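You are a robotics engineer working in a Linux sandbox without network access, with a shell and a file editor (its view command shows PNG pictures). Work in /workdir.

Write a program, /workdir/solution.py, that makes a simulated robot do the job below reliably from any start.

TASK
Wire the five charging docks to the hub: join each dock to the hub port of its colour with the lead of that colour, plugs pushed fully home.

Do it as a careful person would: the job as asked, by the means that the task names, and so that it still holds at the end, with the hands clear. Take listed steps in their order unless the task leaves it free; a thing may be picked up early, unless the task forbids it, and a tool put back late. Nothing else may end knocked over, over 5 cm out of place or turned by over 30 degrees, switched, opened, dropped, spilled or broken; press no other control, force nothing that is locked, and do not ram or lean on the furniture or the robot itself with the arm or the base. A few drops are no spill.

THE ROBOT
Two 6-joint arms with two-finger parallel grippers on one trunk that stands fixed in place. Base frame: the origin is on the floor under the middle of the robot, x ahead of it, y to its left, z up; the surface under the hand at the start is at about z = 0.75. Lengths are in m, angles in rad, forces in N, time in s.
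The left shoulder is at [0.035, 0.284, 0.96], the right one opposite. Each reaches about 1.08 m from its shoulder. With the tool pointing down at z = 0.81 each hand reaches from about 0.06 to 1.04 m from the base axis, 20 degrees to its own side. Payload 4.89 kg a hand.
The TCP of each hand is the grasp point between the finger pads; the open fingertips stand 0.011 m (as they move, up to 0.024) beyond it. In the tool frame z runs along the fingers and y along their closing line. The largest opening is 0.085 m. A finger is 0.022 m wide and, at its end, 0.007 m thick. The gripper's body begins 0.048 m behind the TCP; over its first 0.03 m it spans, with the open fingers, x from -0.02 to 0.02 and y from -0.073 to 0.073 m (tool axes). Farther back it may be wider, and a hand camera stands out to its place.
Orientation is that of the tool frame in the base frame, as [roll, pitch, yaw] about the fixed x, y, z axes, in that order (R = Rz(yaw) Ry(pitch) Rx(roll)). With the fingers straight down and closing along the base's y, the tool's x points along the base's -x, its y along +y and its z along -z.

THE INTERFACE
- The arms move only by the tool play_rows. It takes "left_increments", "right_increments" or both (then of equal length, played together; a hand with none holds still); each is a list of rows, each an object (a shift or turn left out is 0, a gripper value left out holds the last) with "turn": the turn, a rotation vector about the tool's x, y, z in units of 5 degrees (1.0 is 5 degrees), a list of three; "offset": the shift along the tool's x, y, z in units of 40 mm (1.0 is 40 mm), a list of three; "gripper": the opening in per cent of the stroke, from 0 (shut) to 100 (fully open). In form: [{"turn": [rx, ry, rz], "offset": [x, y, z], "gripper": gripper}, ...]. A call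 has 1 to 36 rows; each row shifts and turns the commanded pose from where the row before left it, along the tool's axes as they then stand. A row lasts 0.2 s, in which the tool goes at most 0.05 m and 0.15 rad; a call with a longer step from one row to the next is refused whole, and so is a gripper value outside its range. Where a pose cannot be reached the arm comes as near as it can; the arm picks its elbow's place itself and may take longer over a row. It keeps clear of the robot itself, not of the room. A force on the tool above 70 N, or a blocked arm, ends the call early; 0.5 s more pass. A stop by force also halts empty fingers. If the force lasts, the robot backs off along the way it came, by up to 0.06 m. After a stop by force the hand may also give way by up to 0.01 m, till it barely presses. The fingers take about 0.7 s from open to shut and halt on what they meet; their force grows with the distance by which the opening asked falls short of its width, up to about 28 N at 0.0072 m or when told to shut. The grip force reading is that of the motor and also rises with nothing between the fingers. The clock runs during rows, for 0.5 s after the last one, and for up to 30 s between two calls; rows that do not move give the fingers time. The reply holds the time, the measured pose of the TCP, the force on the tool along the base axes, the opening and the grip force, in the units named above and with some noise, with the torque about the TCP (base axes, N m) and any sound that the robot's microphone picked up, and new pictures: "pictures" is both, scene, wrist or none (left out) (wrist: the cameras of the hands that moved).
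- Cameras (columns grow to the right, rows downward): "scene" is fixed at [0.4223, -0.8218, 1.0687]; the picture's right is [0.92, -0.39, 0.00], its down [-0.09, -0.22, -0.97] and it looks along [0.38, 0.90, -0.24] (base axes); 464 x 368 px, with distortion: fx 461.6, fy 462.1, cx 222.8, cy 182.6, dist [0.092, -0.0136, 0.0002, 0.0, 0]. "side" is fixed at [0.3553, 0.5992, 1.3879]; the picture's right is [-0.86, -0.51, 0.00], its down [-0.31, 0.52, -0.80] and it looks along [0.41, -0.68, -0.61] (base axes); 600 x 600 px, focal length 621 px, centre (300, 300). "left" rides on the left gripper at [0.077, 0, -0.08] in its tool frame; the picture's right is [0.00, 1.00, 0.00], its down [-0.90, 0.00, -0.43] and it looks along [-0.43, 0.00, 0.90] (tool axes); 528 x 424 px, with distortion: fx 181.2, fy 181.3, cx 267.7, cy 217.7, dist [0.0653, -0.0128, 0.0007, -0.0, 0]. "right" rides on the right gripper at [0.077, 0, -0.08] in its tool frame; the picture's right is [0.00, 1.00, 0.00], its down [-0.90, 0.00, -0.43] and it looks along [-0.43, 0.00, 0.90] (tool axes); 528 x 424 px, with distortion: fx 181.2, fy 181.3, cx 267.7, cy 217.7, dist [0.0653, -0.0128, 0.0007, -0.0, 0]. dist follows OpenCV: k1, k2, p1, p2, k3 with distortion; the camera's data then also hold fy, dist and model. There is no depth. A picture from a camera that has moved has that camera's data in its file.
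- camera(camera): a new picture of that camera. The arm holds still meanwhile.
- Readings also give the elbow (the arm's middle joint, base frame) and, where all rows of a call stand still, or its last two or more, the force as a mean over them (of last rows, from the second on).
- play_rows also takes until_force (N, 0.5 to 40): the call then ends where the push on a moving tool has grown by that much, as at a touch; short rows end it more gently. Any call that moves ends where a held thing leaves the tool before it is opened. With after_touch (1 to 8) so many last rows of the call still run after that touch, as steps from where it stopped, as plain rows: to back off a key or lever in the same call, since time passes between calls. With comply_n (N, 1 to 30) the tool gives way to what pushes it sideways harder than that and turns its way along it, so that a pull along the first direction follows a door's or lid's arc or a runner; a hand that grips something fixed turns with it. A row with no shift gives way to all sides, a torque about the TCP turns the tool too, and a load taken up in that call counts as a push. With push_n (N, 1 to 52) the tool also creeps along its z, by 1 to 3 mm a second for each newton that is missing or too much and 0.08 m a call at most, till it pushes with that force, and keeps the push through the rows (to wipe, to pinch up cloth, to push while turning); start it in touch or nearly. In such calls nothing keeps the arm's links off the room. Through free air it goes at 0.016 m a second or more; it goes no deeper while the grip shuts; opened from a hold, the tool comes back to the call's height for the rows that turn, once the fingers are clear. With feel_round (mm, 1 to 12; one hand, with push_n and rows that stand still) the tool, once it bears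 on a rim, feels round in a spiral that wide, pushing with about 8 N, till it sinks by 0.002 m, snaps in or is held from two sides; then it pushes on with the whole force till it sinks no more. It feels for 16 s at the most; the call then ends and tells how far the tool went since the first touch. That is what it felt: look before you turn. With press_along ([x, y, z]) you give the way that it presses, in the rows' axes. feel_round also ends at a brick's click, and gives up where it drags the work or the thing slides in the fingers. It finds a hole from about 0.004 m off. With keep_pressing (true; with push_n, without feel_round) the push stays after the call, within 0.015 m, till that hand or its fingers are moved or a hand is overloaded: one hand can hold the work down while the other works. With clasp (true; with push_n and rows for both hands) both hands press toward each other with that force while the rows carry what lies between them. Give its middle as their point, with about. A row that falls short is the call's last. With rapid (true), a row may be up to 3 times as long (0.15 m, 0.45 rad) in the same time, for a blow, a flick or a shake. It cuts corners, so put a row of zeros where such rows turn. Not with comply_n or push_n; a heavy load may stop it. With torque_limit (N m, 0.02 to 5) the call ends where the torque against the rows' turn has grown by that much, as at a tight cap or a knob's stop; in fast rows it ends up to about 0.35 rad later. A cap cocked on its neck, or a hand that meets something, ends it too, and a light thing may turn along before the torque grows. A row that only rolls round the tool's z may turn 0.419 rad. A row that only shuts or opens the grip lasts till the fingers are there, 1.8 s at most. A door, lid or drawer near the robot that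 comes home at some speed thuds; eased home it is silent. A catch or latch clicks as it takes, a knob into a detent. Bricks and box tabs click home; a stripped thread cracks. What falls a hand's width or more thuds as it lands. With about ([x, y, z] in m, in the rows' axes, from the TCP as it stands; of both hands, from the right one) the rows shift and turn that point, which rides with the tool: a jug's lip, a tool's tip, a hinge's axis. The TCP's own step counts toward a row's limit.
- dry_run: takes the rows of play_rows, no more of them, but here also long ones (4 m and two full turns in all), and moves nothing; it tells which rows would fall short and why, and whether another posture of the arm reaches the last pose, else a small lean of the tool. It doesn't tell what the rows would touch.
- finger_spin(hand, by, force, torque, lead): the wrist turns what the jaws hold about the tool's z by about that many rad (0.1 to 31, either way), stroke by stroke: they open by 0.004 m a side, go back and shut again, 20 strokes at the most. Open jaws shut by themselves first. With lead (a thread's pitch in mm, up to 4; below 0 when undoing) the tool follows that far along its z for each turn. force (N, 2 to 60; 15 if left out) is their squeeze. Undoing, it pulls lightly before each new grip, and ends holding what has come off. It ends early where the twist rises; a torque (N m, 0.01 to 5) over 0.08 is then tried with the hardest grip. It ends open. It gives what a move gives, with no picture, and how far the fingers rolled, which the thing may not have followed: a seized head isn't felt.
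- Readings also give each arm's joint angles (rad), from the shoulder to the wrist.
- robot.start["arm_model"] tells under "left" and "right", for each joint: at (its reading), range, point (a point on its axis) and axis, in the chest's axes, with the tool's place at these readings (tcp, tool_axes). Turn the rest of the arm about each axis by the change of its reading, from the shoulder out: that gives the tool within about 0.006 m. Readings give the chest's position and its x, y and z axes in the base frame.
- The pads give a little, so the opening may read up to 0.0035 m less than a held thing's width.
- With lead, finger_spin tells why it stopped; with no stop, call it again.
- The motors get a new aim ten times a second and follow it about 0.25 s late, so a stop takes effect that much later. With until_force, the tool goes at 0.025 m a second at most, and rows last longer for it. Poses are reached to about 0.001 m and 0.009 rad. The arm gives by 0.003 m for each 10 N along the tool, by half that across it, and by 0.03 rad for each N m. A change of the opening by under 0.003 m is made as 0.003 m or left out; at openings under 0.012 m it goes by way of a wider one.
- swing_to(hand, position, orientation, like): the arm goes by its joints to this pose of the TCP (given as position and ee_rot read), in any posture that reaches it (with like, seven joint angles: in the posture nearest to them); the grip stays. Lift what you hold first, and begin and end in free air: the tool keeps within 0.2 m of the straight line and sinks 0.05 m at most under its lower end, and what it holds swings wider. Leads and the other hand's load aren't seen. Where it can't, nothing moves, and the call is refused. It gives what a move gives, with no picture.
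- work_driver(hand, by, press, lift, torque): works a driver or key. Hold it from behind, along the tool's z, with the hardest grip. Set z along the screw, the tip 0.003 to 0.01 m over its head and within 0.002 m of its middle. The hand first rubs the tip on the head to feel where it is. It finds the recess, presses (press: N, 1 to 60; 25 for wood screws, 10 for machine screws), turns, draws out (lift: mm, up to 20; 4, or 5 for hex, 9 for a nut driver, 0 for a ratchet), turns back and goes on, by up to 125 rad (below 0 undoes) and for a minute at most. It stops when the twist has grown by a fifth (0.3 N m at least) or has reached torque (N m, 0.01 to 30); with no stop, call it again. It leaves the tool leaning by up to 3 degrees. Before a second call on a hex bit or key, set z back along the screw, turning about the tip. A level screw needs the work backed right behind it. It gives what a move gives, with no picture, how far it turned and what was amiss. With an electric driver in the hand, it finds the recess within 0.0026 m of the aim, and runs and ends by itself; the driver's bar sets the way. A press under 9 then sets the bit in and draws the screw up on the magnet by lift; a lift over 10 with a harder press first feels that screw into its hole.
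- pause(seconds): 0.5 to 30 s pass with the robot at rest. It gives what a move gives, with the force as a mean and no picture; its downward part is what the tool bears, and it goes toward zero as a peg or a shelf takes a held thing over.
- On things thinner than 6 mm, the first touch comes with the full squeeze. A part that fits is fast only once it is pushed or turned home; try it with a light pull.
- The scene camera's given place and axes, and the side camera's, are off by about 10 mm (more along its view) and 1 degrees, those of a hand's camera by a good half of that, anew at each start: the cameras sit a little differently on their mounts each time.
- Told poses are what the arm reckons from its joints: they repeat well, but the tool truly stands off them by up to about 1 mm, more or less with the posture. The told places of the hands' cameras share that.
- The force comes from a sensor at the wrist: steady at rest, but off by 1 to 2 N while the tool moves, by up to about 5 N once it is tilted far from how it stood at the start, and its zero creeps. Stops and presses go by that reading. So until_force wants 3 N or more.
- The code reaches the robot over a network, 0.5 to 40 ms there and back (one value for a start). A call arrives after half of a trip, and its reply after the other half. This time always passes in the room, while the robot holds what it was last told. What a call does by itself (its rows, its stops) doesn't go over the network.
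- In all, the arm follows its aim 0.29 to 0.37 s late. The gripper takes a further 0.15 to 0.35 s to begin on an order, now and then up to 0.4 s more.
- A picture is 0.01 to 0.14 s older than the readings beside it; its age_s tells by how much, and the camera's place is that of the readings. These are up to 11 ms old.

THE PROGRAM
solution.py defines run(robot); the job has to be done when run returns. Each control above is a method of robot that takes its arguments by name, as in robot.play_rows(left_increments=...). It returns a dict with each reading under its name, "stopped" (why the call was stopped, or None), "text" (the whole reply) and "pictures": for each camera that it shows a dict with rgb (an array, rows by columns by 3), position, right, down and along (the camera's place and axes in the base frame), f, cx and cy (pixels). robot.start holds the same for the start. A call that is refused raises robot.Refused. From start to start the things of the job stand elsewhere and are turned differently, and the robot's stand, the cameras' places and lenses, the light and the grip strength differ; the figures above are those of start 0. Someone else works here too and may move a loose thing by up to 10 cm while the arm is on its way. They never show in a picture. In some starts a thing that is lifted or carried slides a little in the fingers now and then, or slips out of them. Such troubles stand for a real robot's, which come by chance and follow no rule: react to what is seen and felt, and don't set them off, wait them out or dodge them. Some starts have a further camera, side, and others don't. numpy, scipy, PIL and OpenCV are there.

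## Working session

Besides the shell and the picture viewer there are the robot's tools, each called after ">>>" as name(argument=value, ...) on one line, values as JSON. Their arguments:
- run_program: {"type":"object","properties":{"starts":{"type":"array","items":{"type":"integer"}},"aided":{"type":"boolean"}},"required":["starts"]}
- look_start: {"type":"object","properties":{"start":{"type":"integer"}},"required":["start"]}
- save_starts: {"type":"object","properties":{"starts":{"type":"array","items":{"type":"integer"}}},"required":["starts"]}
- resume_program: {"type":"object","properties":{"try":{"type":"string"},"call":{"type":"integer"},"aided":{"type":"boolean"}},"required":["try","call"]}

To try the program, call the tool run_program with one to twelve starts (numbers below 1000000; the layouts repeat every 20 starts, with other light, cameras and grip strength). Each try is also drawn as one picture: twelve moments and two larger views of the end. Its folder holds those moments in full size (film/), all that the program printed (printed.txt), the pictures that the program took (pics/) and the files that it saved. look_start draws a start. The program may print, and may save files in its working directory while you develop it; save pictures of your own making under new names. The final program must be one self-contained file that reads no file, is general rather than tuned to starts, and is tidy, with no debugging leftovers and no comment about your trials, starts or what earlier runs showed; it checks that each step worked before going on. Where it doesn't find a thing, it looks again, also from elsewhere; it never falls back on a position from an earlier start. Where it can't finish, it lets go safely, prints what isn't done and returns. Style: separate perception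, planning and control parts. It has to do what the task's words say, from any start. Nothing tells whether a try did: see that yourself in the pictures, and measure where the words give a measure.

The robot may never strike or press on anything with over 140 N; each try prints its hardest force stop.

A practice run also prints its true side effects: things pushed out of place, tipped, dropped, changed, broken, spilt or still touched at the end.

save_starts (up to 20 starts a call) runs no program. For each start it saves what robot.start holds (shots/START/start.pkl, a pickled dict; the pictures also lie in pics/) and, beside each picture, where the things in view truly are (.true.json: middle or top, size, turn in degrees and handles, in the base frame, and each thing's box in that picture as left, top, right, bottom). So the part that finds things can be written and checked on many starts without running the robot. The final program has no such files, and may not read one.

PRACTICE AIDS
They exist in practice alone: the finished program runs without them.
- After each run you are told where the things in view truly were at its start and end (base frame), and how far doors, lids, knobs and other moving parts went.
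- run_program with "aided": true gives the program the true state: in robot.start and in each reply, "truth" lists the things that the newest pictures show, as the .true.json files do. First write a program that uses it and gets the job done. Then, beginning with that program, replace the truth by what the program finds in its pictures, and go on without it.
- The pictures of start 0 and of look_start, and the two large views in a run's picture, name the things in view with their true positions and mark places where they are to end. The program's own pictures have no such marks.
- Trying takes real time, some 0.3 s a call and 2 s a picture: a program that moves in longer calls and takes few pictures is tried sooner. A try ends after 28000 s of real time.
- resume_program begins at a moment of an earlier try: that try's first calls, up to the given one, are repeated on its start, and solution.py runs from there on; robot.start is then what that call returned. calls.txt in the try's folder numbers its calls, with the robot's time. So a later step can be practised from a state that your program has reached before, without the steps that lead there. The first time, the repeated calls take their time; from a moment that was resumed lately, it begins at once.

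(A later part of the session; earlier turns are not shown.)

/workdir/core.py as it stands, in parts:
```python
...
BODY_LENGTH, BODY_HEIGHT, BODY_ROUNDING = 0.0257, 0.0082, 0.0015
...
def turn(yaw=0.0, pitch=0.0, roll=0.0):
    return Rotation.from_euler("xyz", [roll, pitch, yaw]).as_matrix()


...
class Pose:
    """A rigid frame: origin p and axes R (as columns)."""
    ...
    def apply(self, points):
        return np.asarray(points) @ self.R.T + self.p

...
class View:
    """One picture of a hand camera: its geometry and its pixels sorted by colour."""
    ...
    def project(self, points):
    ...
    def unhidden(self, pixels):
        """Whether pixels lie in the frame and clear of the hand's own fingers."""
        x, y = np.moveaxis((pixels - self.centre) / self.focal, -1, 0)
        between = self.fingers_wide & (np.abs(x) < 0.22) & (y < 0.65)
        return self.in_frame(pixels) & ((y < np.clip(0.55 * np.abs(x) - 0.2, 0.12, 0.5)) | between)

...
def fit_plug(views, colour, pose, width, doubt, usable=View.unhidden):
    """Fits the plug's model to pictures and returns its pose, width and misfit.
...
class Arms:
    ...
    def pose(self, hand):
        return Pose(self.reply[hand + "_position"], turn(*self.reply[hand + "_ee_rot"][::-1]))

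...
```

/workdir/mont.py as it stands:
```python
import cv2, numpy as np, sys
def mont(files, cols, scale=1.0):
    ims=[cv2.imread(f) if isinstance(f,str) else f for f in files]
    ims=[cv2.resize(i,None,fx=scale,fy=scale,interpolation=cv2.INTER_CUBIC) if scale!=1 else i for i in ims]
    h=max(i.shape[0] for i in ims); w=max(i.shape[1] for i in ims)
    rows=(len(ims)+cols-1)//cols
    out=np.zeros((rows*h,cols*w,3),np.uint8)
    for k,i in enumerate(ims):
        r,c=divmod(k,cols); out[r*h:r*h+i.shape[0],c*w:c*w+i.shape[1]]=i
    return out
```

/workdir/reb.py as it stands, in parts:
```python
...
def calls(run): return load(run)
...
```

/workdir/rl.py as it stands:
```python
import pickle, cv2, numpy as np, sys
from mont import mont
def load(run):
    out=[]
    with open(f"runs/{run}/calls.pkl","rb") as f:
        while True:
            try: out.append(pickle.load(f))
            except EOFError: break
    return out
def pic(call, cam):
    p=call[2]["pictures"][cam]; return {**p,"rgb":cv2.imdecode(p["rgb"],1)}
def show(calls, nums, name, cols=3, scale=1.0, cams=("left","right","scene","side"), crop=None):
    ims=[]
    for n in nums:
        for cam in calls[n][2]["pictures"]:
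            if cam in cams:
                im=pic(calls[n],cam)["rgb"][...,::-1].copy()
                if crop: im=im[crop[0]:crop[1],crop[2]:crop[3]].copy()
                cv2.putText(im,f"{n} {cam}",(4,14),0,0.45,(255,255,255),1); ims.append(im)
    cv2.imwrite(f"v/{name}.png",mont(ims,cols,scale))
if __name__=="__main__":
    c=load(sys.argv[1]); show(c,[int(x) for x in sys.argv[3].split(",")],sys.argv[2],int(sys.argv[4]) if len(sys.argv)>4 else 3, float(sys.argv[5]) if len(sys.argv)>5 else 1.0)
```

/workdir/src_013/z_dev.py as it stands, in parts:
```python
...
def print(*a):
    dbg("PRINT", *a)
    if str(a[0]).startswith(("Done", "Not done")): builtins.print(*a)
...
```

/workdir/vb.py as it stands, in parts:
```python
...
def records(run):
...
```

```bash
cd /workdir; python3 - <<'EOF'
from rl import *
import glob,collections,re
c=load("015_start18"); print(c[80][2]["text"][-600:]); print(c[94][2]["stopped"]); print(c[98][2]["stopped"])
std={'stopped','text','clock','truth','pictures','heard','arm_model'}
for run in sorted(glob.glob("runs/01[1235]_*")):
    for n,x in enumerate(load(run[5:])):
        odd=[k for k in x[2] if k not in std and not re.match(r"(left|right)_|chest|stop",k)]
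        if odd and n: print(run,n,[(k[:40],str(x[2][k])[:110]) for k in odd])
EOF
cat fuzz1.txt
```

```text
-0.0348, 0.8251]
right_ee_rot: [-2.683, 0.002, 2.444]
right_ft_force: [-0.5, 0.9, -0.9]
right_moment: [-0.16, 0.0, 0.02]
right_gripper_width: 0.0163
right_grip_force: 34.5
right_joint angles: [0.393, 1.395, 0.0, 0.056, 1.037, 1.778, 1.134]
right_elbow: [0.444, -0.2541, 1.0352]
right hand out of reach, approached as far as the arm can: row 4 (row 4: joint 3 at its end (1 is at the shoulder); short by 0.001 m and 0.052 rad)
right joints allow a turn about the tool's z of: [1.92, -4.189]
chest position: [0.0001, -0.0002, 0.96]
chest axes: [[1.0, 0.0, -0.0001], [0.0, 1.0, 0.0], [0.0001, 0.0, 1.0]]
stopped in row 3 (right hand): the force on the tool passed its limit at 70 N (the readings are from after the stop); the commanded pose is now the measured one
stopped in row 8 (left hand): the force on the tool changed by as much as was asked; the commanded pose now lies on the row's line, as far along as the tool got
runs/011_start0 1 [("left joints allow a turn about the tool'", '[3.142, -2.793]'), ('right joints allow a turn about the tool', '[3.142, -2.967]')]
runs/011_start0 2 [("left joints allow a turn about the tool'", '[2.967, -3.142]'), ('right joints allow a turn about the tool', '[2.793, -3.142]')]
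runs/011_start0 3 [('right joints allow a turn about the tool', '[3.316, -2.618]')]
runs/011_start0 4 [("left joints allow a turn about the tool'", '[3.316, -2.618]')]
runs/011_start0 5 [("left joints allow a turn about the tool'", '[4.014, -2.094]')]
runs/011_start0 6 [("left joints allow a turn about the tool'", '[3.316, -2.618]')]
runs/011_start0 7 [("left joints allow a turn about the tool'", '[3.316, -2.618]')]
runs/011_start0 8 [("left joints allow a turn about the tool'", '[2.618, -3.316]')]
runs/011_start0 9 [("left joints allow a turn about the tool'", '[3.142, -2.793]')]
runs/011_start0 10 [("left joints allow a turn about the tool'", '[3.316, -2.793]')]
runs/011_start0 11 [("left joints allow a turn about the tool'", '[3.142, -2.793]')]
runs/011_start0 12 [("left joints allow a turn about the tool'", '[3.142, -2.793]')]
runs/011_start0 13 [("left joints allow a turn about the tool'", '[3.665, -2.269]')]
runs/011_start0 14 [("left joints allow a turn about the tool'", '[2.443, -3.491]')]
runs/011_start0 15 [("left joints allow a turn about the tool'", '[2.967, -2.967]')]
runs/011_start0 16 [("left joints allow a turn about the tool'", '[2.967, -2.967]')]
runs/011_start0 17 [("left joints allow a turn about the tool'", '[2.618, -3.316]')]
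runs/011_start0 18 [('right joints allow a turn about the tool', '[2.618, -3.316]')]
runs/011_start0 19 [('right joints allow a turn about the tool', '[3.316, -2.618]')]
runs/011_start0 20 [('right joints allow a turn about the tool', '[2.793, -3.316]')]
runs/011_start0 21 [('right joints allow a turn about the tool', '[2.793, -3.316]')]
runs/011_start0 22 [('right joints allow a turn about the tool', '[2.094, -3.84]')]
runs/011_start0 23 [('right joints allow a turn about the tool', '[2.793, -3.142]')]
runs/011_start0 24 [('right joints allow a turn about the tool', '[2.967, -3.142]')]
runs/011_start0 25 [('right joints allow a turn about the tool', '[2.793, -3.142]')]
runs/011_start0 26 [('right joints allow a turn about the tool', '[2.967, -2.967]')]
runs/011_start0 27 [('right joints allow a turn about the tool', '[3.665, -2.269]')]
runs/011_start0 28 [('right joints allow a turn about the tool', '[2.443, -3.491]')]
runs/011_start0 29 [('right joints allow a turn about the tool', '[3.142, -2.967]')]
runs/011_start0 30 [('right joints allow a turn about the tool', '[3.142, -2.967]')]
runs/011_start0 31 [("left joints allow a turn about the tool'", '[3.316, -2.618]'), ('right joints allow a turn about the tool', '[3.142, -2.793]')]
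runs/011_start0 32 [("left joints allow a turn about the tool'", '[3.142, -2.793]'), ('right joints allow a turn about the tool', '[2.967, -2.967]')]
runs/011_start0 33 [("left joints allow a turn about the tool'", '[2.967, -3.142]'), ('right joints allow a turn about the tool', '[2.793, -3.142]')]
runs/011_start0 34 [("left joints allow a turn about the tool'", '[2.967, -2.967]'), ('right joints allow a turn about the tool', '[2.793, -3.142]')]
runs/011_start0 35 [("left joints allow a turn about the tool'", '[3.142, -2.793]'), ('right joints allow a turn about the tool', '[2.967, -2.967]')]
runs/011_start0 36 [("left joints allow a turn about the tool'", '[3.316, -2.618]'), ('right joints allow a turn about the tool', '[3.142, -2.793]')]
runs/011_start0 37 [("left joints allow a turn about the tool'", '[2.618, -3.316]')]
runs/011_start0 38 [('right joints allow a turn about the tool', '[2.793, -3.316]')]
runs/011_start0 39 [('right joints allow a turn about the tool', '[2.793, -3.316]')]
runs/011_start0 40 [('right joints allow a turn about the tool', '[2.793, -3.316]')]
runs/011_start0 41 [('right joints allow a turn about the tool', '[2.793, -3.316]')]
runs/011_start0 42 [('right joints allow a turn about the tool', '[2.793, -3.316]')]
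runs/011_start0 43 [('right joints allow a turn about the tool', '[2.793, -3.316]')]
runs/011_start0 44 [('right joints allow a turn about the tool', '[2.793, -3.316]')]
runs/011_start0 45 [('right joints allow a turn about the tool', '[2.793, -3.316]')]
runs/011_start0 46 [('right joints allow a turn about the tool', '[2.269, -3.665]')]
runs/011_start0 47 [('right joints allow a turn about the tool', '[2.269, -3.665]')]
runs/011_start0 48 [('right joints allow a turn about the tool', '[2.269, -3.665]')]
runs/011_start0 49 [('right joints allow a turn about the tool', '[2.269, -3.665]')]
runs/011_start0 50 [('right joints allow a turn about the tool', '[2.269, -3.665]')]
runs/011_start0 51 [('right joints allow a turn about the tool', '[2.269, -3.665]')]
runs/011_start0 52 [('right joints allow a turn about the tool', '[2.269, -3.665]')]
runs/011_start0 53 [("left joints allow a turn about the tool'", '[3.142, -2.793]'), ('right joints allow a turn about the tool', '[3.142, -2.967]')]
runs/011_start0 54 [("left joints allow a turn about the tool'", '[2.967, -2.967]'), ('right joints allow a turn about the tool', '[2.967, -3.142]')]
runs/011_start0 55 [("left joints allow a turn about the tool'", '[2.793, -3.142]'), ('right joints allow a turn about the tool', '[2.793, -3.316]')]
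runs/011_start0 56 [("left joints allow a turn about the tool'", '[2.793, -3.142]'), ('right joints allow a turn about the tool', '[2.618, -3.316]')]
runs/011_start0 57 [("left joints allow a turn about the tool'", '[2.967, -2.967]'), ('right joints allow a turn about the tool', '[2.793, -3.142]')]
runs/011_start0 58 [("left joints allow a turn about the tool'", '[3.316, -2.618]'), ('right joints allow a turn about the tool', '[3.142, -2.793]')]
runs/011_start0 59 [('right joints allow a turn about the tool', '[3.316, -2.618]')]
runs/011_start0 60 [("left joints allow a turn about the tool'", '[3.142, -2.793]')]
runs/011_start0 61 [("left joints allow a turn about the tool'", '[3.142, -2.793]')]
runs/011_start0 62 [("left joints allow a turn about the tool'", '[3.142, -2.793]')]
runs/011_start0 63 [("left joints allow a turn about the tool'", '[3.142, -2.793]')]
runs/011_start0 64 [("left joints allow a turn about the tool'", '[3.142, -2.793]')]
runs/011_start0 65 [("left joints allow a turn about the tool'", '[3.142, -2.793]')]
runs/011_start0 66 [("left joints allow a turn about the tool'", '[3.142, -2.793]')]
runs/011_start0 67 [("left joints allow a turn about the tool'", '[2.967, -2.967]')]
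runs/011_start0 68 [("left joints allow a turn about the tool'", '[2.967, -2.967]')]
runs/011_start0 69 [("left joints allow a turn about the tool'", '[2.967, -2.967]')]
runs/011_start0 70 [("left joints allow a turn about the tool'", '[2.967, -2.967]')]
runs/011_start0 71 [("left joints allow a turn about the tool'", '[2.967, -2.967]')]
runs/011_start0 72 [("left joints allow a turn about the tool'", '[2.967, -2.967]')]
runs/011_start0 73 [("left joints allow a turn about the tool'", '[2.967, -2.967]')]
runs/011_start0 74 [("left joints allow a turn about the tool'", '[2.967, -2.967]')]
runs/011_start0 75 [("left joints allow a turn about the tool'", '[2.967, -2.967]')]
runs/011_start0 76 [("left joints allow a turn about the tool'", '[2.967, -2.967]')]
runs/011_start0 77 [("left joints allow a turn about the tool'", '[2.967, -2.967]')]
runs/011_start0 78 [("left joints allow a turn about the tool'", '[2.967, -2.967]')]
runs/011_start0 79 [("left joints allow a turn about the tool'", '[2.967, -2.967]')]
runs/011_start0 80 [("left joints allow a turn about the tool'", '[2.967, -2.967]')]
runs/011_start0 81 [("left joints allow a turn about the tool'", '[2.967, -2.967]')]
runs/011_start0 82 [("left joints allow a turn about the tool'", '[2.967, -2.967]')]
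runs/011_start0 83 [("left joints allow a turn about the tool'", '[2.967, -2.967]')]
runs/011_start0 84 [("left joints allow a turn about the tool'", '[2.967, -2.967]')]
runs/011_start0 85 [("left joints allow a turn about the tool'", '[3.142, -2.793]'), ('right joints allow a turn about the tool', '[3.142, -2.967]')]
runs/011_start0 86 [("left joints allow a turn about the tool'", '[2.967, -2.967]'), ('right joints allow a turn about the tool', '[2.967, -3.142]')]
runs/011_start0 87 [("left joints allow a turn about the tool'", '[2.793, -3.142]'), ('right joints allow a turn about the tool', '[2.793, -3.316]')]
runs/011_start0 88 [("left joints allow a turn about the tool'", '[2.793, -3.142]'), ('right joints allow a turn about the tool', '[2.618, -3.316]')]
runs/011_start0 89 [("left joints allow a turn about the tool'", '[2.967, -2.967]'), ('right joints allow a turn about the tool', '[2.793, -3.142]')]
runs/011_start0 90 [("left joints allow a turn about the tool'", '[3.316, -2.618]'), ('right joints allow a turn about the tool', '[3.142, -2.793]')]
runs/011_start0 91 [("left joints allow a turn about the tool'", '[2.618, -3.316]')]
runs/011_start0 92 [('right joints allow a turn about the tool', '[1.92, -4.014]')]
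runs/011_start0 93 [('right joints allow a turn about the tool', '[1.92, -4.014]')]
runs/011_start0 94 [('right joints allow a turn about the tool', '[1.92, -4.014]')]
runs/011_start0 95 [('right joints allow a turn about the tool', '[1.92, -4.014]')]
runs/011_start0 96 [('right joints allow a turn about the tool', '[1.92, -4.014]')]
runs/011_start0 97 [('right joints allow a turn about the tool', '[1.92, -4.014]')]
runs/011_start0 98 [('right joints allow a turn about the tool', '[1.92, -4.014]')]
runs/011_start0 99 [('right joints allow a turn about the tool', '[2.618, -3.316]')]
runs/011_start0 100 [('right joints allow a turn about the tool', '[2.618, -3.316]')]
runs/011_start0 101 [('right joints allow a turn about the tool', '[2.618, -3.316]')]
runs/011_start0 102 [('right joints allow a turn about the tool', '[2.618, -3.316]')]
runs/011_start0 103 [('right joints allow a turn about the tool', '[2.618, -3.316]')]
runs/011_start0 104 [('right joints allow a turn about the tool', '[2.618, -3.316]')]
runs/011_start0 105 [('right joints allow a turn about the tool', '[2.618, -3.316]')]
runs/011_start0 106 [('right joints allow a turn about the tool', '[2.618, -3.316]')]
runs/011_start0 107 [('right joints allow a turn about the tool', '[2.618, -3.316]')]
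runs/011_start0 108 [('right joints allow a turn about the tool', '[2.618, -3.316]')]
runs/011_start0 109 [('right joints allow a turn about the tool', '[2.793, -3.316]')]
runs/011_start0 110 [('right joints allow a turn about the tool', '[2.793, -3.316]')]
runs/011_start0 111 [('right joints allow a turn about the tool', '[2.793, -3.316]')]
runs/011_start0 112 [('right joints allow a turn about the tool', '[2.793, -3.316]')]
runs/011_start0 113 [('right joints allow a turn about the tool', '[2.793, -3.316]')]
runs/011_start0 114 [('right joints allow a turn about the tool', '[2.793, -3.316]')]
runs/011_start0 115 [('right joints allow a turn about the tool', '[2.793, -3.316]')]
runs/011_start0 116 [('right joints allow a turn about the tool', '[2.793, -3.316]')]
runs/011_start0 117 [('right joints allow a turn about the tool', '[2.618, -3.316]')]
runs/011_start0 118 [("left joints allow a turn about the tool'", '[3.142, -2.793]'), ('right joints allow a turn about the tool', '[3.142, -2.967]')]
runs/011_start0 119 [("left joints allow a turn about the tool'", '[2.967, -2.967]'), ('right joints allow a turn about the tool', '[2.967, -3.142]')]
runs/011_start0 120 [("left joints allow a turn about the tool'", '[2.793, -3.142]'), ('right joints allow a turn about the tool', '[2.793, -3.316]')]
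runs/011_start0 121 [("left joints allow a turn about the tool'", '[2.793, -3.142]'), ('right joints allow a turn about the tool', '[2.618, -3.316]')]
runs/011_start0 122 [("left joints allow a turn about the tool'", '[2.967, -2.967]'), ('right joints allow a turn about the tool', '[2.793, -3.142]')]
runs/011_start0 123 [("left joints allow a turn about the tool'", '[3.316, -2.618]'), ('right joints allow a turn about the tool', '[3.142, -2.793]')]
runs/011_start0 124 [('right joints allow a turn about the tool', '[3.316, -2.618]')]
runs/011_start0 125 [("left joints allow a turn about the tool'", '[3.316, -2.618]')]
runs/011_start0 126 [("left joints allow a turn about the tool'", '[3.316, -2.618]')]
runs/011_start0 127 [("left joints allow a turn about the tool'", '[3.316, -2.618]')]
runs/011_start0 128 [("left joints allow a turn about the tool'", '[3.316, -2.618]')]
runs/011_start0 129 [("left joints allow a turn about the tool'", '[3.316, -2.618]')]
runs/011_start0 130 [("left joints allow a turn about the tool'", '[3.316, -2.618]')]
runs/011_start0 131 [("left joints allow a turn about the tool'", '[3.316, -2.618]')]
runs/011_start0 132 [("left joints allow a turn about the tool'", '[3.316, -2.618]')]
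runs/011_start0 133 [("left joints allow a turn about the tool'", '[3.142, -2.793]')]
runs/011_start0 134 [("left joints allow a turn about the tool'", '[3.142, -2.793]')]
runs/011_start0 135 [("left joints allow a turn about the tool'", '[3.142, -2.793]')]
runs/011_start0 136 [("left joints allow a turn about the tool'", '[3.142, -2.793]')]
runs/011_start0 137 [("left joints allow a turn about the tool'", '[3.142, -2.793]')]
runs/011_start0 138 [("left joints allow a turn about the tool'", '[3.142, -2.793]')]
runs/011_start0 139 [("left joints allow a turn about the tool'", '[3.142, -2.793]')]
runs/011_start0 140 [("left joints allow a turn about the tool'", '[3.142, -2.793]')]
runs/011_start0 141 [("left joints allow a turn about the tool'", '[3.142, -2.793]')]
runs/011_start0 142 [("left joints allow a turn about the tool'", '[3.142, -2.793]')]
runs/011_start0 143 [("left joints allow a turn about the tool'", '[3.142, -2.793]')]
runs/011_start0 144 [("left joints allow a turn about the tool'", '[3.142, -2.793]')]
runs/011_start0 145 [("left joints allow a turn about the tool'", '[3.142, -2.793]')]
runs/011_start0 146 [("left joints allow a turn about the tool'", '[3.142, -2.793]')]
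< truncated lines 161-11670 >
...he tool', '[3.142, -2.793]')]
runs/015_start7 361 [('right joints allow a turn about the tool', '[3.316, -2.618]')]
runs/015_start7 362 [("left joints allow a turn about the tool'", '[3.84, -2.269]')]
runs/015_start7 363 [("left joints allow a turn about the tool'", '[3.84, -2.269]')]
runs/015_start7 364 [("left joints allow a turn about the tool'", '[3.84, -2.269]')]
runs/015_start7 365 [("left joints allow a turn about the tool'", '[3.84, -2.269]')]
runs/015_start7 366 [("left joints allow a turn about the tool'", '[3.84, -2.269]')]
runs/015_start7 367 [("left joints allow a turn about the tool'", '[3.84, -2.269]')]
runs/015_start7 368 [("left joints allow a turn about the tool'", '[3.142, -2.793]')]
runs/015_start7 369 [("left joints allow a turn about the tool'", '[3.142, -2.793]')]
runs/015_start7 370 [("left joints allow a turn about the tool'", '[3.142, -2.793]')]
runs/015_start7 371 [("left joints allow a turn about the tool'", '[3.142, -2.793]')]
runs/015_start7 372 [("left joints allow a turn about the tool'", '[3.142, -2.793]')]
runs/015_start7 373 [("left joints allow a turn about the tool'", '[3.142, -2.793]')]
runs/015_start7 374 [("left joints allow a turn about the tool'", '[3.142, -2.793]')]
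runs/015_start7 375 [("left joints allow a turn about the tool'", '[3.142, -2.793]')]
runs/015_start7 376 [("left joints allow a turn about the tool'", '[3.142, -2.793]')]
runs/015_start7 377 [("left joints allow a turn about the tool'", '[3.142, -2.793]')]
runs/015_start7 378 [("left joints allow a turn about the tool'", '[3.142, -2.793]')]
runs/015_start7 379 [("left joints allow a turn about the tool'", '[3.142, -2.793]')]
runs/015_start7 380 [("left joints allow a turn about the tool'", '[3.142, -2.793]')]
runs/015_start7 381 [("left joints allow a turn about the tool'", '[3.142, -2.793]')]
runs/015_start7 382 [("left joints allow a turn about the tool'", '[3.142, -2.793]')]
runs/015_start7 383 [("left joints allow a turn about the tool'", '[3.142, -2.793]')]
runs/015_start7 384 [("left joints allow a turn about the tool'", '[3.142, -2.793]')]
runs/015_start7 385 [("left joints allow a turn about the tool'", '[3.142, -2.793]')]
runs/015_start7 386 [("left joints allow a turn about the tool'", '[3.142, -2.793]')]
runs/015_start7 387 [("left joints allow a turn about the tool'", '[3.142, -2.793]')]
runs/015_start7 388 [("left joints allow a turn about the tool'", '[3.142, -2.793]')]
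runs/015_start7 389 [("left joints allow a turn about the tool'", '[3.142, -2.793]')]
runs/015_start7 390 [("left joints allow a turn about the tool'", '[3.316, -2.618]'), ('right joints allow a turn about the tool', '[3.142, -2.793]')]
runs/015_start7 391 [("left joints allow a turn about the tool'", '[3.142, -2.793]'), ('right joints allow a turn about the tool', '[2.967, -2.967]')]
runs/015_start7 392 [("left joints allow a turn about the tool'", '[2.967, -3.142]'), ('right joints allow a turn about the tool', '[2.793, -3.142]')]
runs/015_start7 393 [("left joints allow a turn about the tool'", '[2.967, -2.967]'), ('right joints allow a turn about the tool', '[2.793, -3.142]')]
runs/015_start7 394 [("left joints allow a turn about the tool'", '[3.142, -2.793]'), ('right joints allow a turn about the tool', '[2.967, -2.967]')]
runs/015_start7 395 [("left joints allow a turn about the tool'", '[3.316, -2.618]'), ('right joints allow a turn about the tool', '[3.142, -2.793]')]
runs/015_start7 396 [("left joints allow a turn about the tool'", '[2.618, -3.316]')]
runs/015_start7 397 [('right joints allow a turn about the tool', '[1.047, -4.887]')]
runs/015_start7 398 [('right joints allow a turn about the tool', '[1.047, -4.887]')]
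runs/015_start7 399 [('right joints allow a turn about the tool', '[1.047, -4.887]')]
runs/015_start7 400 [('right joints allow a turn about the tool', '[1.047, -4.887]')]
runs/015_start7 401 [('right joints allow a turn about the tool', '[1.047, -4.887]')]
runs/015_start7 402 [('right joints allow a turn about the tool', '[1.047, -4.887]')]
runs/015_start7 403 [('right joints allow a turn about the tool', '[2.618, -3.316]')]
runs/015_start7 404 [('right joints allow a turn about the tool', '[2.793, -3.316]')]
runs/015_start7 405 [('right joints allow a turn about the tool', '[2.793, -3.316]')]
runs/015_start7 406 [('right joints allow a turn about the tool', '[2.793, -3.316]')]
runs/015_start7 407 [('right joints allow a turn about the tool', '[2.793, -3.316]')]
runs/015_start7 408 [('right joints allow a turn about the tool', '[2.793, -3.316]')]
runs/015_start7 409 [('right joints allow a turn about the tool', '[2.793, -3.316]')]
runs/015_start7 410 [('right joints allow a turn about the tool', '[2.793, -3.316]')]
runs/015_start7 411 [('right joints allow a turn about the tool', '[2.793, -3.316]')]
runs/015_start7 412 [('right joints allow a turn about the tool', '[2.793, -3.316]')]
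runs/015_start7 413 [('right joints allow a turn about the tool', '[2.793, -3.316]')]
runs/015_start7 414 [('right joints allow a turn about the tool', '[2.793, -3.316]')]
runs/015_start7 415 [('right joints allow a turn about the tool', '[2.793, -3.316]')]
runs/015_start7 416 [('right joints allow a turn about the tool', '[2.793, -3.316]')]
runs/015_start7 417 [('right joints allow a turn about the tool', '[2.793, -3.316]')]
runs/015_start7 418 [('right joints allow a turn about the tool', '[2.793, -3.316]')]
runs/015_start7 419 [('right joints allow a turn about the tool', '[2.793, -3.316]')]
runs/015_start7 420 [('right joints allow a turn about the tool', '[2.793, -3.316]')]
runs/015_start7 421 [('right joints allow a turn about the tool', '[2.793, -3.316]')]
runs/015_start7 422 [('right joints allow a turn about the tool', '[2.793, -3.316]')]
runs/015_start7 423 [('right joints allow a turn about the tool', '[2.793, -3.316]')]
runs/015_start7 424 [('right joints allow a turn about the tool', '[2.618, -3.316]')]
runs/015_start7 425 [("left joints allow a turn about the tool'", '[3.316, -2.618]'), ('right joints allow a turn about the tool', '[3.142, -2.793]')]
runs/015_start7 426 [("left joints allow a turn about the tool'", '[3.142, -2.793]'), ('right joints allow a turn about the tool', '[2.967, -2.967]')]
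runs/015_start7 427 [("left joints allow a turn about the tool'", '[2.967, -3.142]'), ('right joints allow a turn about the tool', '[2.793, -3.142]')]
runs/015_start7 428 [("left joints allow a turn about the tool'", '[2.967, -2.967]'), ('right joints allow a turn about the tool', '[2.793, -3.142]')]
runs/015_start7 429 [("left joints allow a turn about the tool'", '[3.142, -2.793]'), ('right joints allow a turn about the tool', '[2.967, -2.967]')]
runs/015_start7 430 [("left joints allow a turn about the tool'", '[3.316, -2.618]'), ('right joints allow a turn about the tool', '[3.142, -2.793]')]
runs/015_start7 431 [("left joints allow a turn about the tool'", '[2.618, -3.316]')]
runs/015_start7 432 [('right joints allow a turn about the tool', '[2.094, -3.84]')]
runs/015_start7 433 [('right joints allow a turn about the tool', '[2.094, -3.84]')]
runs/015_start7 434 [('right joints allow a turn about the tool', '[2.094, -3.84]')]
runs/015_start7 435 [('right joints allow a turn about the tool', '[2.094, -3.84]')]
runs/015_start7 436 [('right joints allow a turn about the tool', '[2.094, -3.84]')]
runs/015_start7 437 [('right joints allow a turn about the tool', '[2.094, -3.84]')]
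runs/015_start7 438 [('right joints allow a turn about the tool', '[2.094, -3.84]')]
runs/015_start7 439 [('right joints allow a turn about the tool', '[2.793, -3.142]')]
runs/015_start7 440 [('right joints allow a turn about the tool', '[2.793, -3.142]')]
runs/015_start7 441 [('right joints allow a turn about the tool', '[2.793, -3.142]')]
runs/015_start7 442 [('right joints allow a turn about the tool', '[2.793, -3.142]')]
runs/015_start7 443 [('right joints allow a turn about the tool', '[2.793, -3.142]')]
runs/015_start7 444 [('right joints allow a turn about the tool', '[2.793, -3.142]')]
runs/015_start7 445 [('right joints allow a turn about the tool', '[2.793, -3.142]')]
runs/015_start7 446 [('right joints allow a turn about the tool', '[2.793, -3.142]')]
runs/015_start7 447 [('right joints allow a turn about the tool', '[2.793, -3.142]')]
runs/015_start7 448 [('right joints allow a turn about the tool', '[2.793, -3.142]')]
runs/015_start7 449 [('right joints allow a turn about the tool', '[2.793, -3.142]')]
runs/015_start7 450 [('right joints allow a turn about the tool', '[2.793, -3.142]')]
runs/015_start7 451 [('right joints allow a turn about the tool', '[2.793, -3.142]')]
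runs/015_start7 452 [('right joints allow a turn about the tool', '[2.793, -3.142]')]
runs/015_start7 453 [('right joints allow a turn about the tool', '[2.793, -3.142]')]
runs/015_start7 454 [('right joints allow a turn about the tool', '[2.793, -3.142]')]
runs/015_start7 455 [('right joints allow a turn about the tool', '[2.793, -3.142]')]
runs/015_start7 456 [('right joints allow a turn about the tool', '[2.793, -3.142]')]
runs/015_start7 457 [('right joints allow a turn about the tool', '[2.793, -3.142]')]
runs/015_start7 458 [('right joints allow a turn about the tool', '[2.793, -3.142]')]
runs/015_start7 459 [('right joints allow a turn about the tool', '[2.793, -3.142]')]
runs/015_start7 460 [('right joints allow a turn about the tool', '[2.793, -3.142]')]
runs/015_start7 461 [('right joints allow a turn about the tool', '[2.793, -3.142]')]
runs/015_start7 462 [("left joints allow a turn about the tool'", '[3.316, -2.618]'), ('right joints allow a turn about the tool', '[3.142, -2.793]')]
runs/015_start7 463 [("left joints allow a turn about the tool'", '[3.142, -2.793]'), ('right joints allow a turn about the tool', '[2.967, -2.967]')]
runs/015_start7 464 [("left joints allow a turn about the tool'", '[2.967, -3.142]'), ('right joints allow a turn about the tool', '[2.793, -3.142]')]
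runs/015_start7 465 [("left joints allow a turn about the tool'", '[2.967, -2.967]'), ('right joints allow a turn about the tool', '[2.793, -3.142]')]
runs/015_start7 466 [("left joints allow a turn about the tool'", '[3.142, -2.793]'), ('right joints allow a turn about the tool', '[2.967, -2.967]')]
runs/015_start7 467 [("left joints allow a turn about the tool'", '[3.316, -2.618]'), ('right joints allow a turn about the tool', '[3.142, -2.793]')]
runs/015_start7 468 [('right joints allow a turn about the tool', '[3.316, -2.618]')]
runs/015_start7 469 [("left joints allow a turn about the tool'", '[4.363, -1.571]')]
runs/015_start7 470 [("left joints allow a turn about the tool'", '[4.363, -1.571]')]
runs/015_start7 471 [("left joints allow a turn about the tool'", '[4.363, -1.571]')]
runs/015_start7 472 [("left joints allow a turn about the tool'", '[4.363, -1.571]')]
runs/015_start7 473 [("left joints allow a turn about the tool'", '[4.363, -1.571]')]
runs/015_start7 474 [("left joints allow a turn about the tool'", '[4.363, -1.571]')]
runs/015_start7 475 [("left joints allow a turn about the tool'", '[4.363, -1.571]')]
runs/015_start7 476 [("left joints allow a turn about the tool'", '[3.316, -2.618]')]
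runs/015_start7 477 [("left joints allow a turn about the tool'", '[3.316, -2.618]')]
runs/015_start7 478 [("left joints allow a turn about the tool'", '[3.316, -2.618]')]
runs/015_start7 479 [("left joints allow a turn about the tool'", '[3.316, -2.618]')]
runs/015_start7 480 [("left joints allow a turn about the tool'", '[3.316, -2.618]')]
runs/015_start7 481 [("left joints allow a turn about the tool'", '[3.316, -2.618]')]
runs/015_start7 482 [("left joints allow a turn about the tool'", '[3.316, -2.618]')]
runs/015_start7 483 [("left joints allow a turn about the tool'", '[3.316, -2.618]')]
runs/015_start7 484 [("left joints allow a turn about the tool'", '[3.316, -2.618]')]
runs/015_start7 485 [("left joints allow a turn about the tool'", '[3.316, -2.618]')]
runs/015_start7 486 [("left joints allow a turn about the tool'", '[3.316, -2.618]')]
runs/015_start7 487 [("left joints allow a turn about the tool'", '[3.316, -2.618]')]
runs/015_start7 488 [("left joints allow a turn about the tool'", '[3.316, -2.618]')]
runs/015_start7 489 [("left joints allow a turn about the tool'", '[3.316, -2.618]')]
runs/015_start7 490 [("left joints allow a turn about the tool'", '[3.316, -2.618]')]
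runs/015_start7 491 [("left joints allow a turn about the tool'", '[3.316, -2.793]')]
runs/015_start7 492 [("left joints allow a turn about the tool'", '[3.316, -2.618]')]
runs/015_start7 493 [("left joints allow a turn about the tool'", '[3.316, -2.618]')]
runs/015_start7 494 [("left joints allow a turn about the tool'", '[3.316, -2.618]')]
runs/015_start7 495 [("left joints allow a turn about the tool'", '[3.316, -2.618]')]
runs/015_start7 496 [("left joints allow a turn about the tool'", '[3.316, -2.618]')]
runs/015_start7 497 [("left joints allow a turn about the tool'", '[3.316, -2.793]')]
runs/015_start7 498 [("left joints allow a turn about the tool'", '[2.618, -3.316]')]
runs/015_start7 499 [('right joints allow a turn about the tool', '[3.142, -2.793]')]
runs/015_start7 500 [('right joints allow a turn about the tool', '[3.142, -2.793]')]
runs/015_start7 501 [('right joints allow a turn about the tool', '[2.967, -2.967]')]
runs/015_start7 502 [('right joints allow a turn about the tool', '[2.967, -2.967]')]
runs/015_start7 503 [('right joints allow a turn about the tool', '[2.967, -3.142]')]
runs/015_start7 504 [('right joints allow a turn about the tool', '[2.793, -3.142]')]
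runs/015_start7 505 [('right joints allow a turn about the tool', '[2.793, -3.142]')]
runs/015_start7 506 [('right joints allow a turn about the tool', '[2.793, -3.142]')]
runs/015_start7 507 [('right joints allow a turn about the tool', '[2.793, -3.142]')]
runs/015_start7 508 [('right joints allow a turn about the tool', '[2.793, -3.142]')]
runs/015_start7 509 [('right joints allow a turn about the tool', '[2.793, -3.142]')]
runs/015_start7 510 [('right joints allow a turn about the tool', '[2.793, -3.316]')]
runs/015_start7 511 [('right joints allow a turn about the tool', '[2.793, -3.316]')]
runs/015_start7 512 [('right joints allow a turn about the tool', '[2.618, -3.316]')]
runs/015_start7 513 [('right joints allow a turn about the tool', '[3.316, -2.618]')]
runs/015_start7 514 [("left joints allow a turn about the tool'", '[3.316, -2.618]')]
runs/015_start7 515 [("left joints allow a turn about the tool'", '[3.316, -2.793]')]
runs/015_start7 516 [("left joints allow a turn about the tool'", '[3.142, -2.793]')]
runs/015_start7 517 [("left joints allow a turn about the tool'", '[3.142, -2.793]')]
runs/015_start7 518 [("left joints allow a turn about the tool'", '[3.142, -2.967]')]
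runs/015_start7 519 [("left joints allow a turn about the tool'", '[2.967, -2.967]')]
runs/015_start7 520 [("left joints allow a turn about the tool'", '[2.618, -3.316]')]
```

```bash
cd /workdir; cat fuzz1.txt | head -30; cat > t19.py <<'EOF'
from reb import *
import glob,pickle
out=[]
for run in sorted(x[5:] for x in glob.glob('runs/01[1235]_*')):
    c=calls(run); R=records(run)
    for n,x in enumerate(c):
        if "out of reach" in x[2].get("text",""): print("short",run,n)
    for r in R:
        V=None; table=r["row"][0][2]
        for col,(pts,pl) in r["leads"].items():
            for kind,p in pl.items():
                t=r["truth"].get(f"{kind} {col} plug")
                if p is None or p["in_port"] or p["misfit"]>1 or not t: continue
                P=Pose(*p["pose"])
                if abs(P.pitch)<0.06 and abs(t["tilt"]-90)<2 and t["centre"][2]<0.7555: continue
                if V is None:
                    k=r["nviews"]//2; V=[View(pic(c[i],h),r["mount"][h],True) for i in range(r["n"]-k+1,r["n"]+1) for h in c[i][2]["pictures"]]
                W=sorted([v for v in V if v.unhidden(v.project(P.p))],key=lambda v:np.linalg.norm(v.pose.p-P.p))[:4]
                flat=Pose([*P.p[:2],table+BODY_HEIGHT/2],turn(P.yaw))
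                F,w,f=fit_plug(W,col,flat,p["width"],(0.02,0.02,0.0003,0.05,0.005,0.5,0.002))
                out.append((run,r["n"],kind,col,np.degrees(P.yaw),np.degrees(P.pitch),(P.apply([-0.015,0,0])[2]-table-0.0041)*1e3,p["misfit"],f,90-t["tilt"],t["centre"][2]*1e3-754))
pickle.dump(out,open("t19.pkl","wb"))
out.sort(key=lambda o:o[5]); print(len(out))
for o in out[:22]+[o for o in out[22:] if abs(o[9])>1 or o[5]>0][::2]: print(o[0],o[1],o[2][0],o[3][0],"yaw%.0f p%.1f dz%.1f free%.3f flat%.3f | T p%.0f dz%.0f"%o[4:])
EOF
python3 t19.py
```

```text
short 015_start1 338
short 015_start18 80
82
015_start18 113 w r yaw-64 p-10.1 dz2.4 free0.112 flat0.155 | T p0 dz0
015_start1 279 w y yaw-91 p-8.7 dz2.4 free0.148 flat0.168 | T p0 dz0
015_start10 472 s b yaw76 p-7.1 dz1.2 free0.109 flat0.126 | T p0 dz0
012_start11 372 s b yaw76 p-7.0 dz2.0 free0.114 flat0.134 | T p0 dz0
011_start7 306 w y yaw-99 p-6.3 dz1.5 free0.123 flat0.139 | T p0 dz0
015_start7 395 w y yaw-99 p-6.2 dz1.4 free0.128 flat0.142 | T p0 dz0
011_start5 387 w r yaw-69 p-6.0 dz1.1 free0.152 flat0.159 | T p0 dz0
015_start1 165 w r yaw-83 p-6.0 dz1.9 free0.138 flat0.151 | T p0 dz0
012_start10 373 s b yaw79 p-5.5 dz0.2 free0.113 flat0.121 | T p0 dz0
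013_start18 155 w y yaw-84 p-5.4 dz1.4 free0.105 flat0.118 | T p0 dz0
012_start1 134 w r yaw-83 p-5.3 dz1.7 free0.133 flat0.143 | T p0 dz0
012_start6 133 w y yaw-76 p-5.0 dz1.0 free0.112 flat0.122 | T p0 dz0
015_start14 478 s b yaw81 p-4.9 dz1.5 free0.133 flat0.135 | T p0 dz0
015_start6 165 w y yaw-77 p-4.8 dz1.2 free0.117 flat0.126 | T p0 dz0
011_start9 193 w r yaw-55 p-4.7 dz1.1 free0.120 flat0.131 | T p0 dz0
013_start14 372 s b yaw74 p-4.4 dz2.0 free0.126 flat0.140 | T p0 dz0
012_start3 135 w y yaw-63 p-4.4 dz1.1 free0.112 flat0.120 | T p0 dz0
013_start14 352 s b yaw81 p-4.3 dz2.3 free0.139 flat0.141 | T p0 dz0
013_start16 194 s b yaw65 p-4.0 dz1.3 free0.111 flat0.119 | T p2 dz1
015_start18 395 s o yaw-6 p-3.8 dz0.7 free0.113 flat0.123 | T p0 dz0
011_start7 433 s b yaw73 p-3.7 dz2.3 free0.099 flat0.115 | T p0 dz0
012_start2 173 s b yaw82 p-3.7 dz0.3 free0.129 flat0.133 | T p0 dz0
015_start18 93 w r yaw-64 p-3.5 dz4.7 free0.109 flat0.151 | T p-2 dz4
015_start6 399 s o yaw-20 p-2.9 dz2.6 free0.106 flat0.132 | T p-3 dz2
011_start5 89 w y yaw-66 p-0.9 dz1.7 free0.119 flat0.124 | T p2 dz1
015_start14 342 s y yaw9 p0.4 dz1.8 free0.120 flat0.122 | T p2 dz1
015_start7 337 s y yaw8 p0.7 dz1.9 free0.104 flat0.107 | T p2 dz1
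012_start2 36 w b yaw-20 p0.9 dz0.3 free0.084 flat0.085 | T p2 dz1
015_start6 94 w r yaw-54 p1.2 dz1.2 free0.087 flat0.092 | T p3 dz1
011_start5 56 s y yaw-39 p1.4 dz1.4 free0.108 flat0.111 | T p2 dz1
013_start14 250 s y yaw7 p1.5 dz1.2 free0.111 flat0.113 | T p2 dz1
012_start2 379 w o yaw-5 p1.5 dz0.4 free0.091 flat0.099 | T p2 dz1
015_start7 316 s y yaw2 p1.7 dz1.2 free0.074 flat0.079 | T p2 dz1
011_start8 178 s y yaw-0 p1.8 dz0.6 free0.075 flat0.080 | T p2 dz1
012_start2 379 s o yaw1 p1.9 dz0.2 free0.101 flat0.105 | T p2 dz1
011_start9 247 w y yaw8 p1.9 dz0.9 free0.090 flat0.095 | T p2 dz1
011_start7 253 w y yaw5 p2.1 dz0.9 free0.082 flat0.088 | T p3 dz1
015_start7 316 w y yaw4 p2.4 dz1.1 free0.080 flat0.088 | T p3 dz1
011_start9 247 s y yaw10 p2.4 dz0.9 free0.092 flat0.098 | T p2 dz1
011_start5 271 w b yaw-36 p2.6 dz2.3 free0.102 flat0.123 | T p4 dz1
012_start1 418 w b yaw-7 p2.8 dz1.6 free0.100 flat0.117 | T p3 dz1
011_start9 130 s y yaw3 p3.1 dz0.6 free0.128 flat0.138 | T p2 dz1
012_start2 76 s b yaw-19 p3.5 dz0.4 free0.089 flat0.095 | T p4 dz1
011_start9 226 s y yaw3 p3.6 dz0.2 free0.151 flat0.161 | T p1 dz1
011_start9 193 s y yaw3 p3.8 dz0.3 free0.159 flat0.171 | T p1 dz1
015_start14 182 w o yaw57 p4.4 dz2.6 free0.108 flat0.137 | T p7 dz2
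012_start2 141 s b yaw-19 p4.8 dz1.1 free0.090 flat0.100 | T p4 dz1
015_start14 167 w o yaw54 p5.2 dz3.0 free0.107 flat0.144 | T p7 dz2
012_start10 158 s y yaw6 p5.7 dz1.3 free0.084 flat0.140 | T p5 dz2
012_start10 124 s y yaw25 p6.1 dz1.4 free0.084 flat0.170 | T p7 dz2
013_start12 120 s y yaw30 p6.2 dz2.7 free0.084 flat0.160 | T p7 dz2
015_start14 203 w o yaw54 p8.7 dz3.1 free0.096 flat0.156 | T p10 dz2
```

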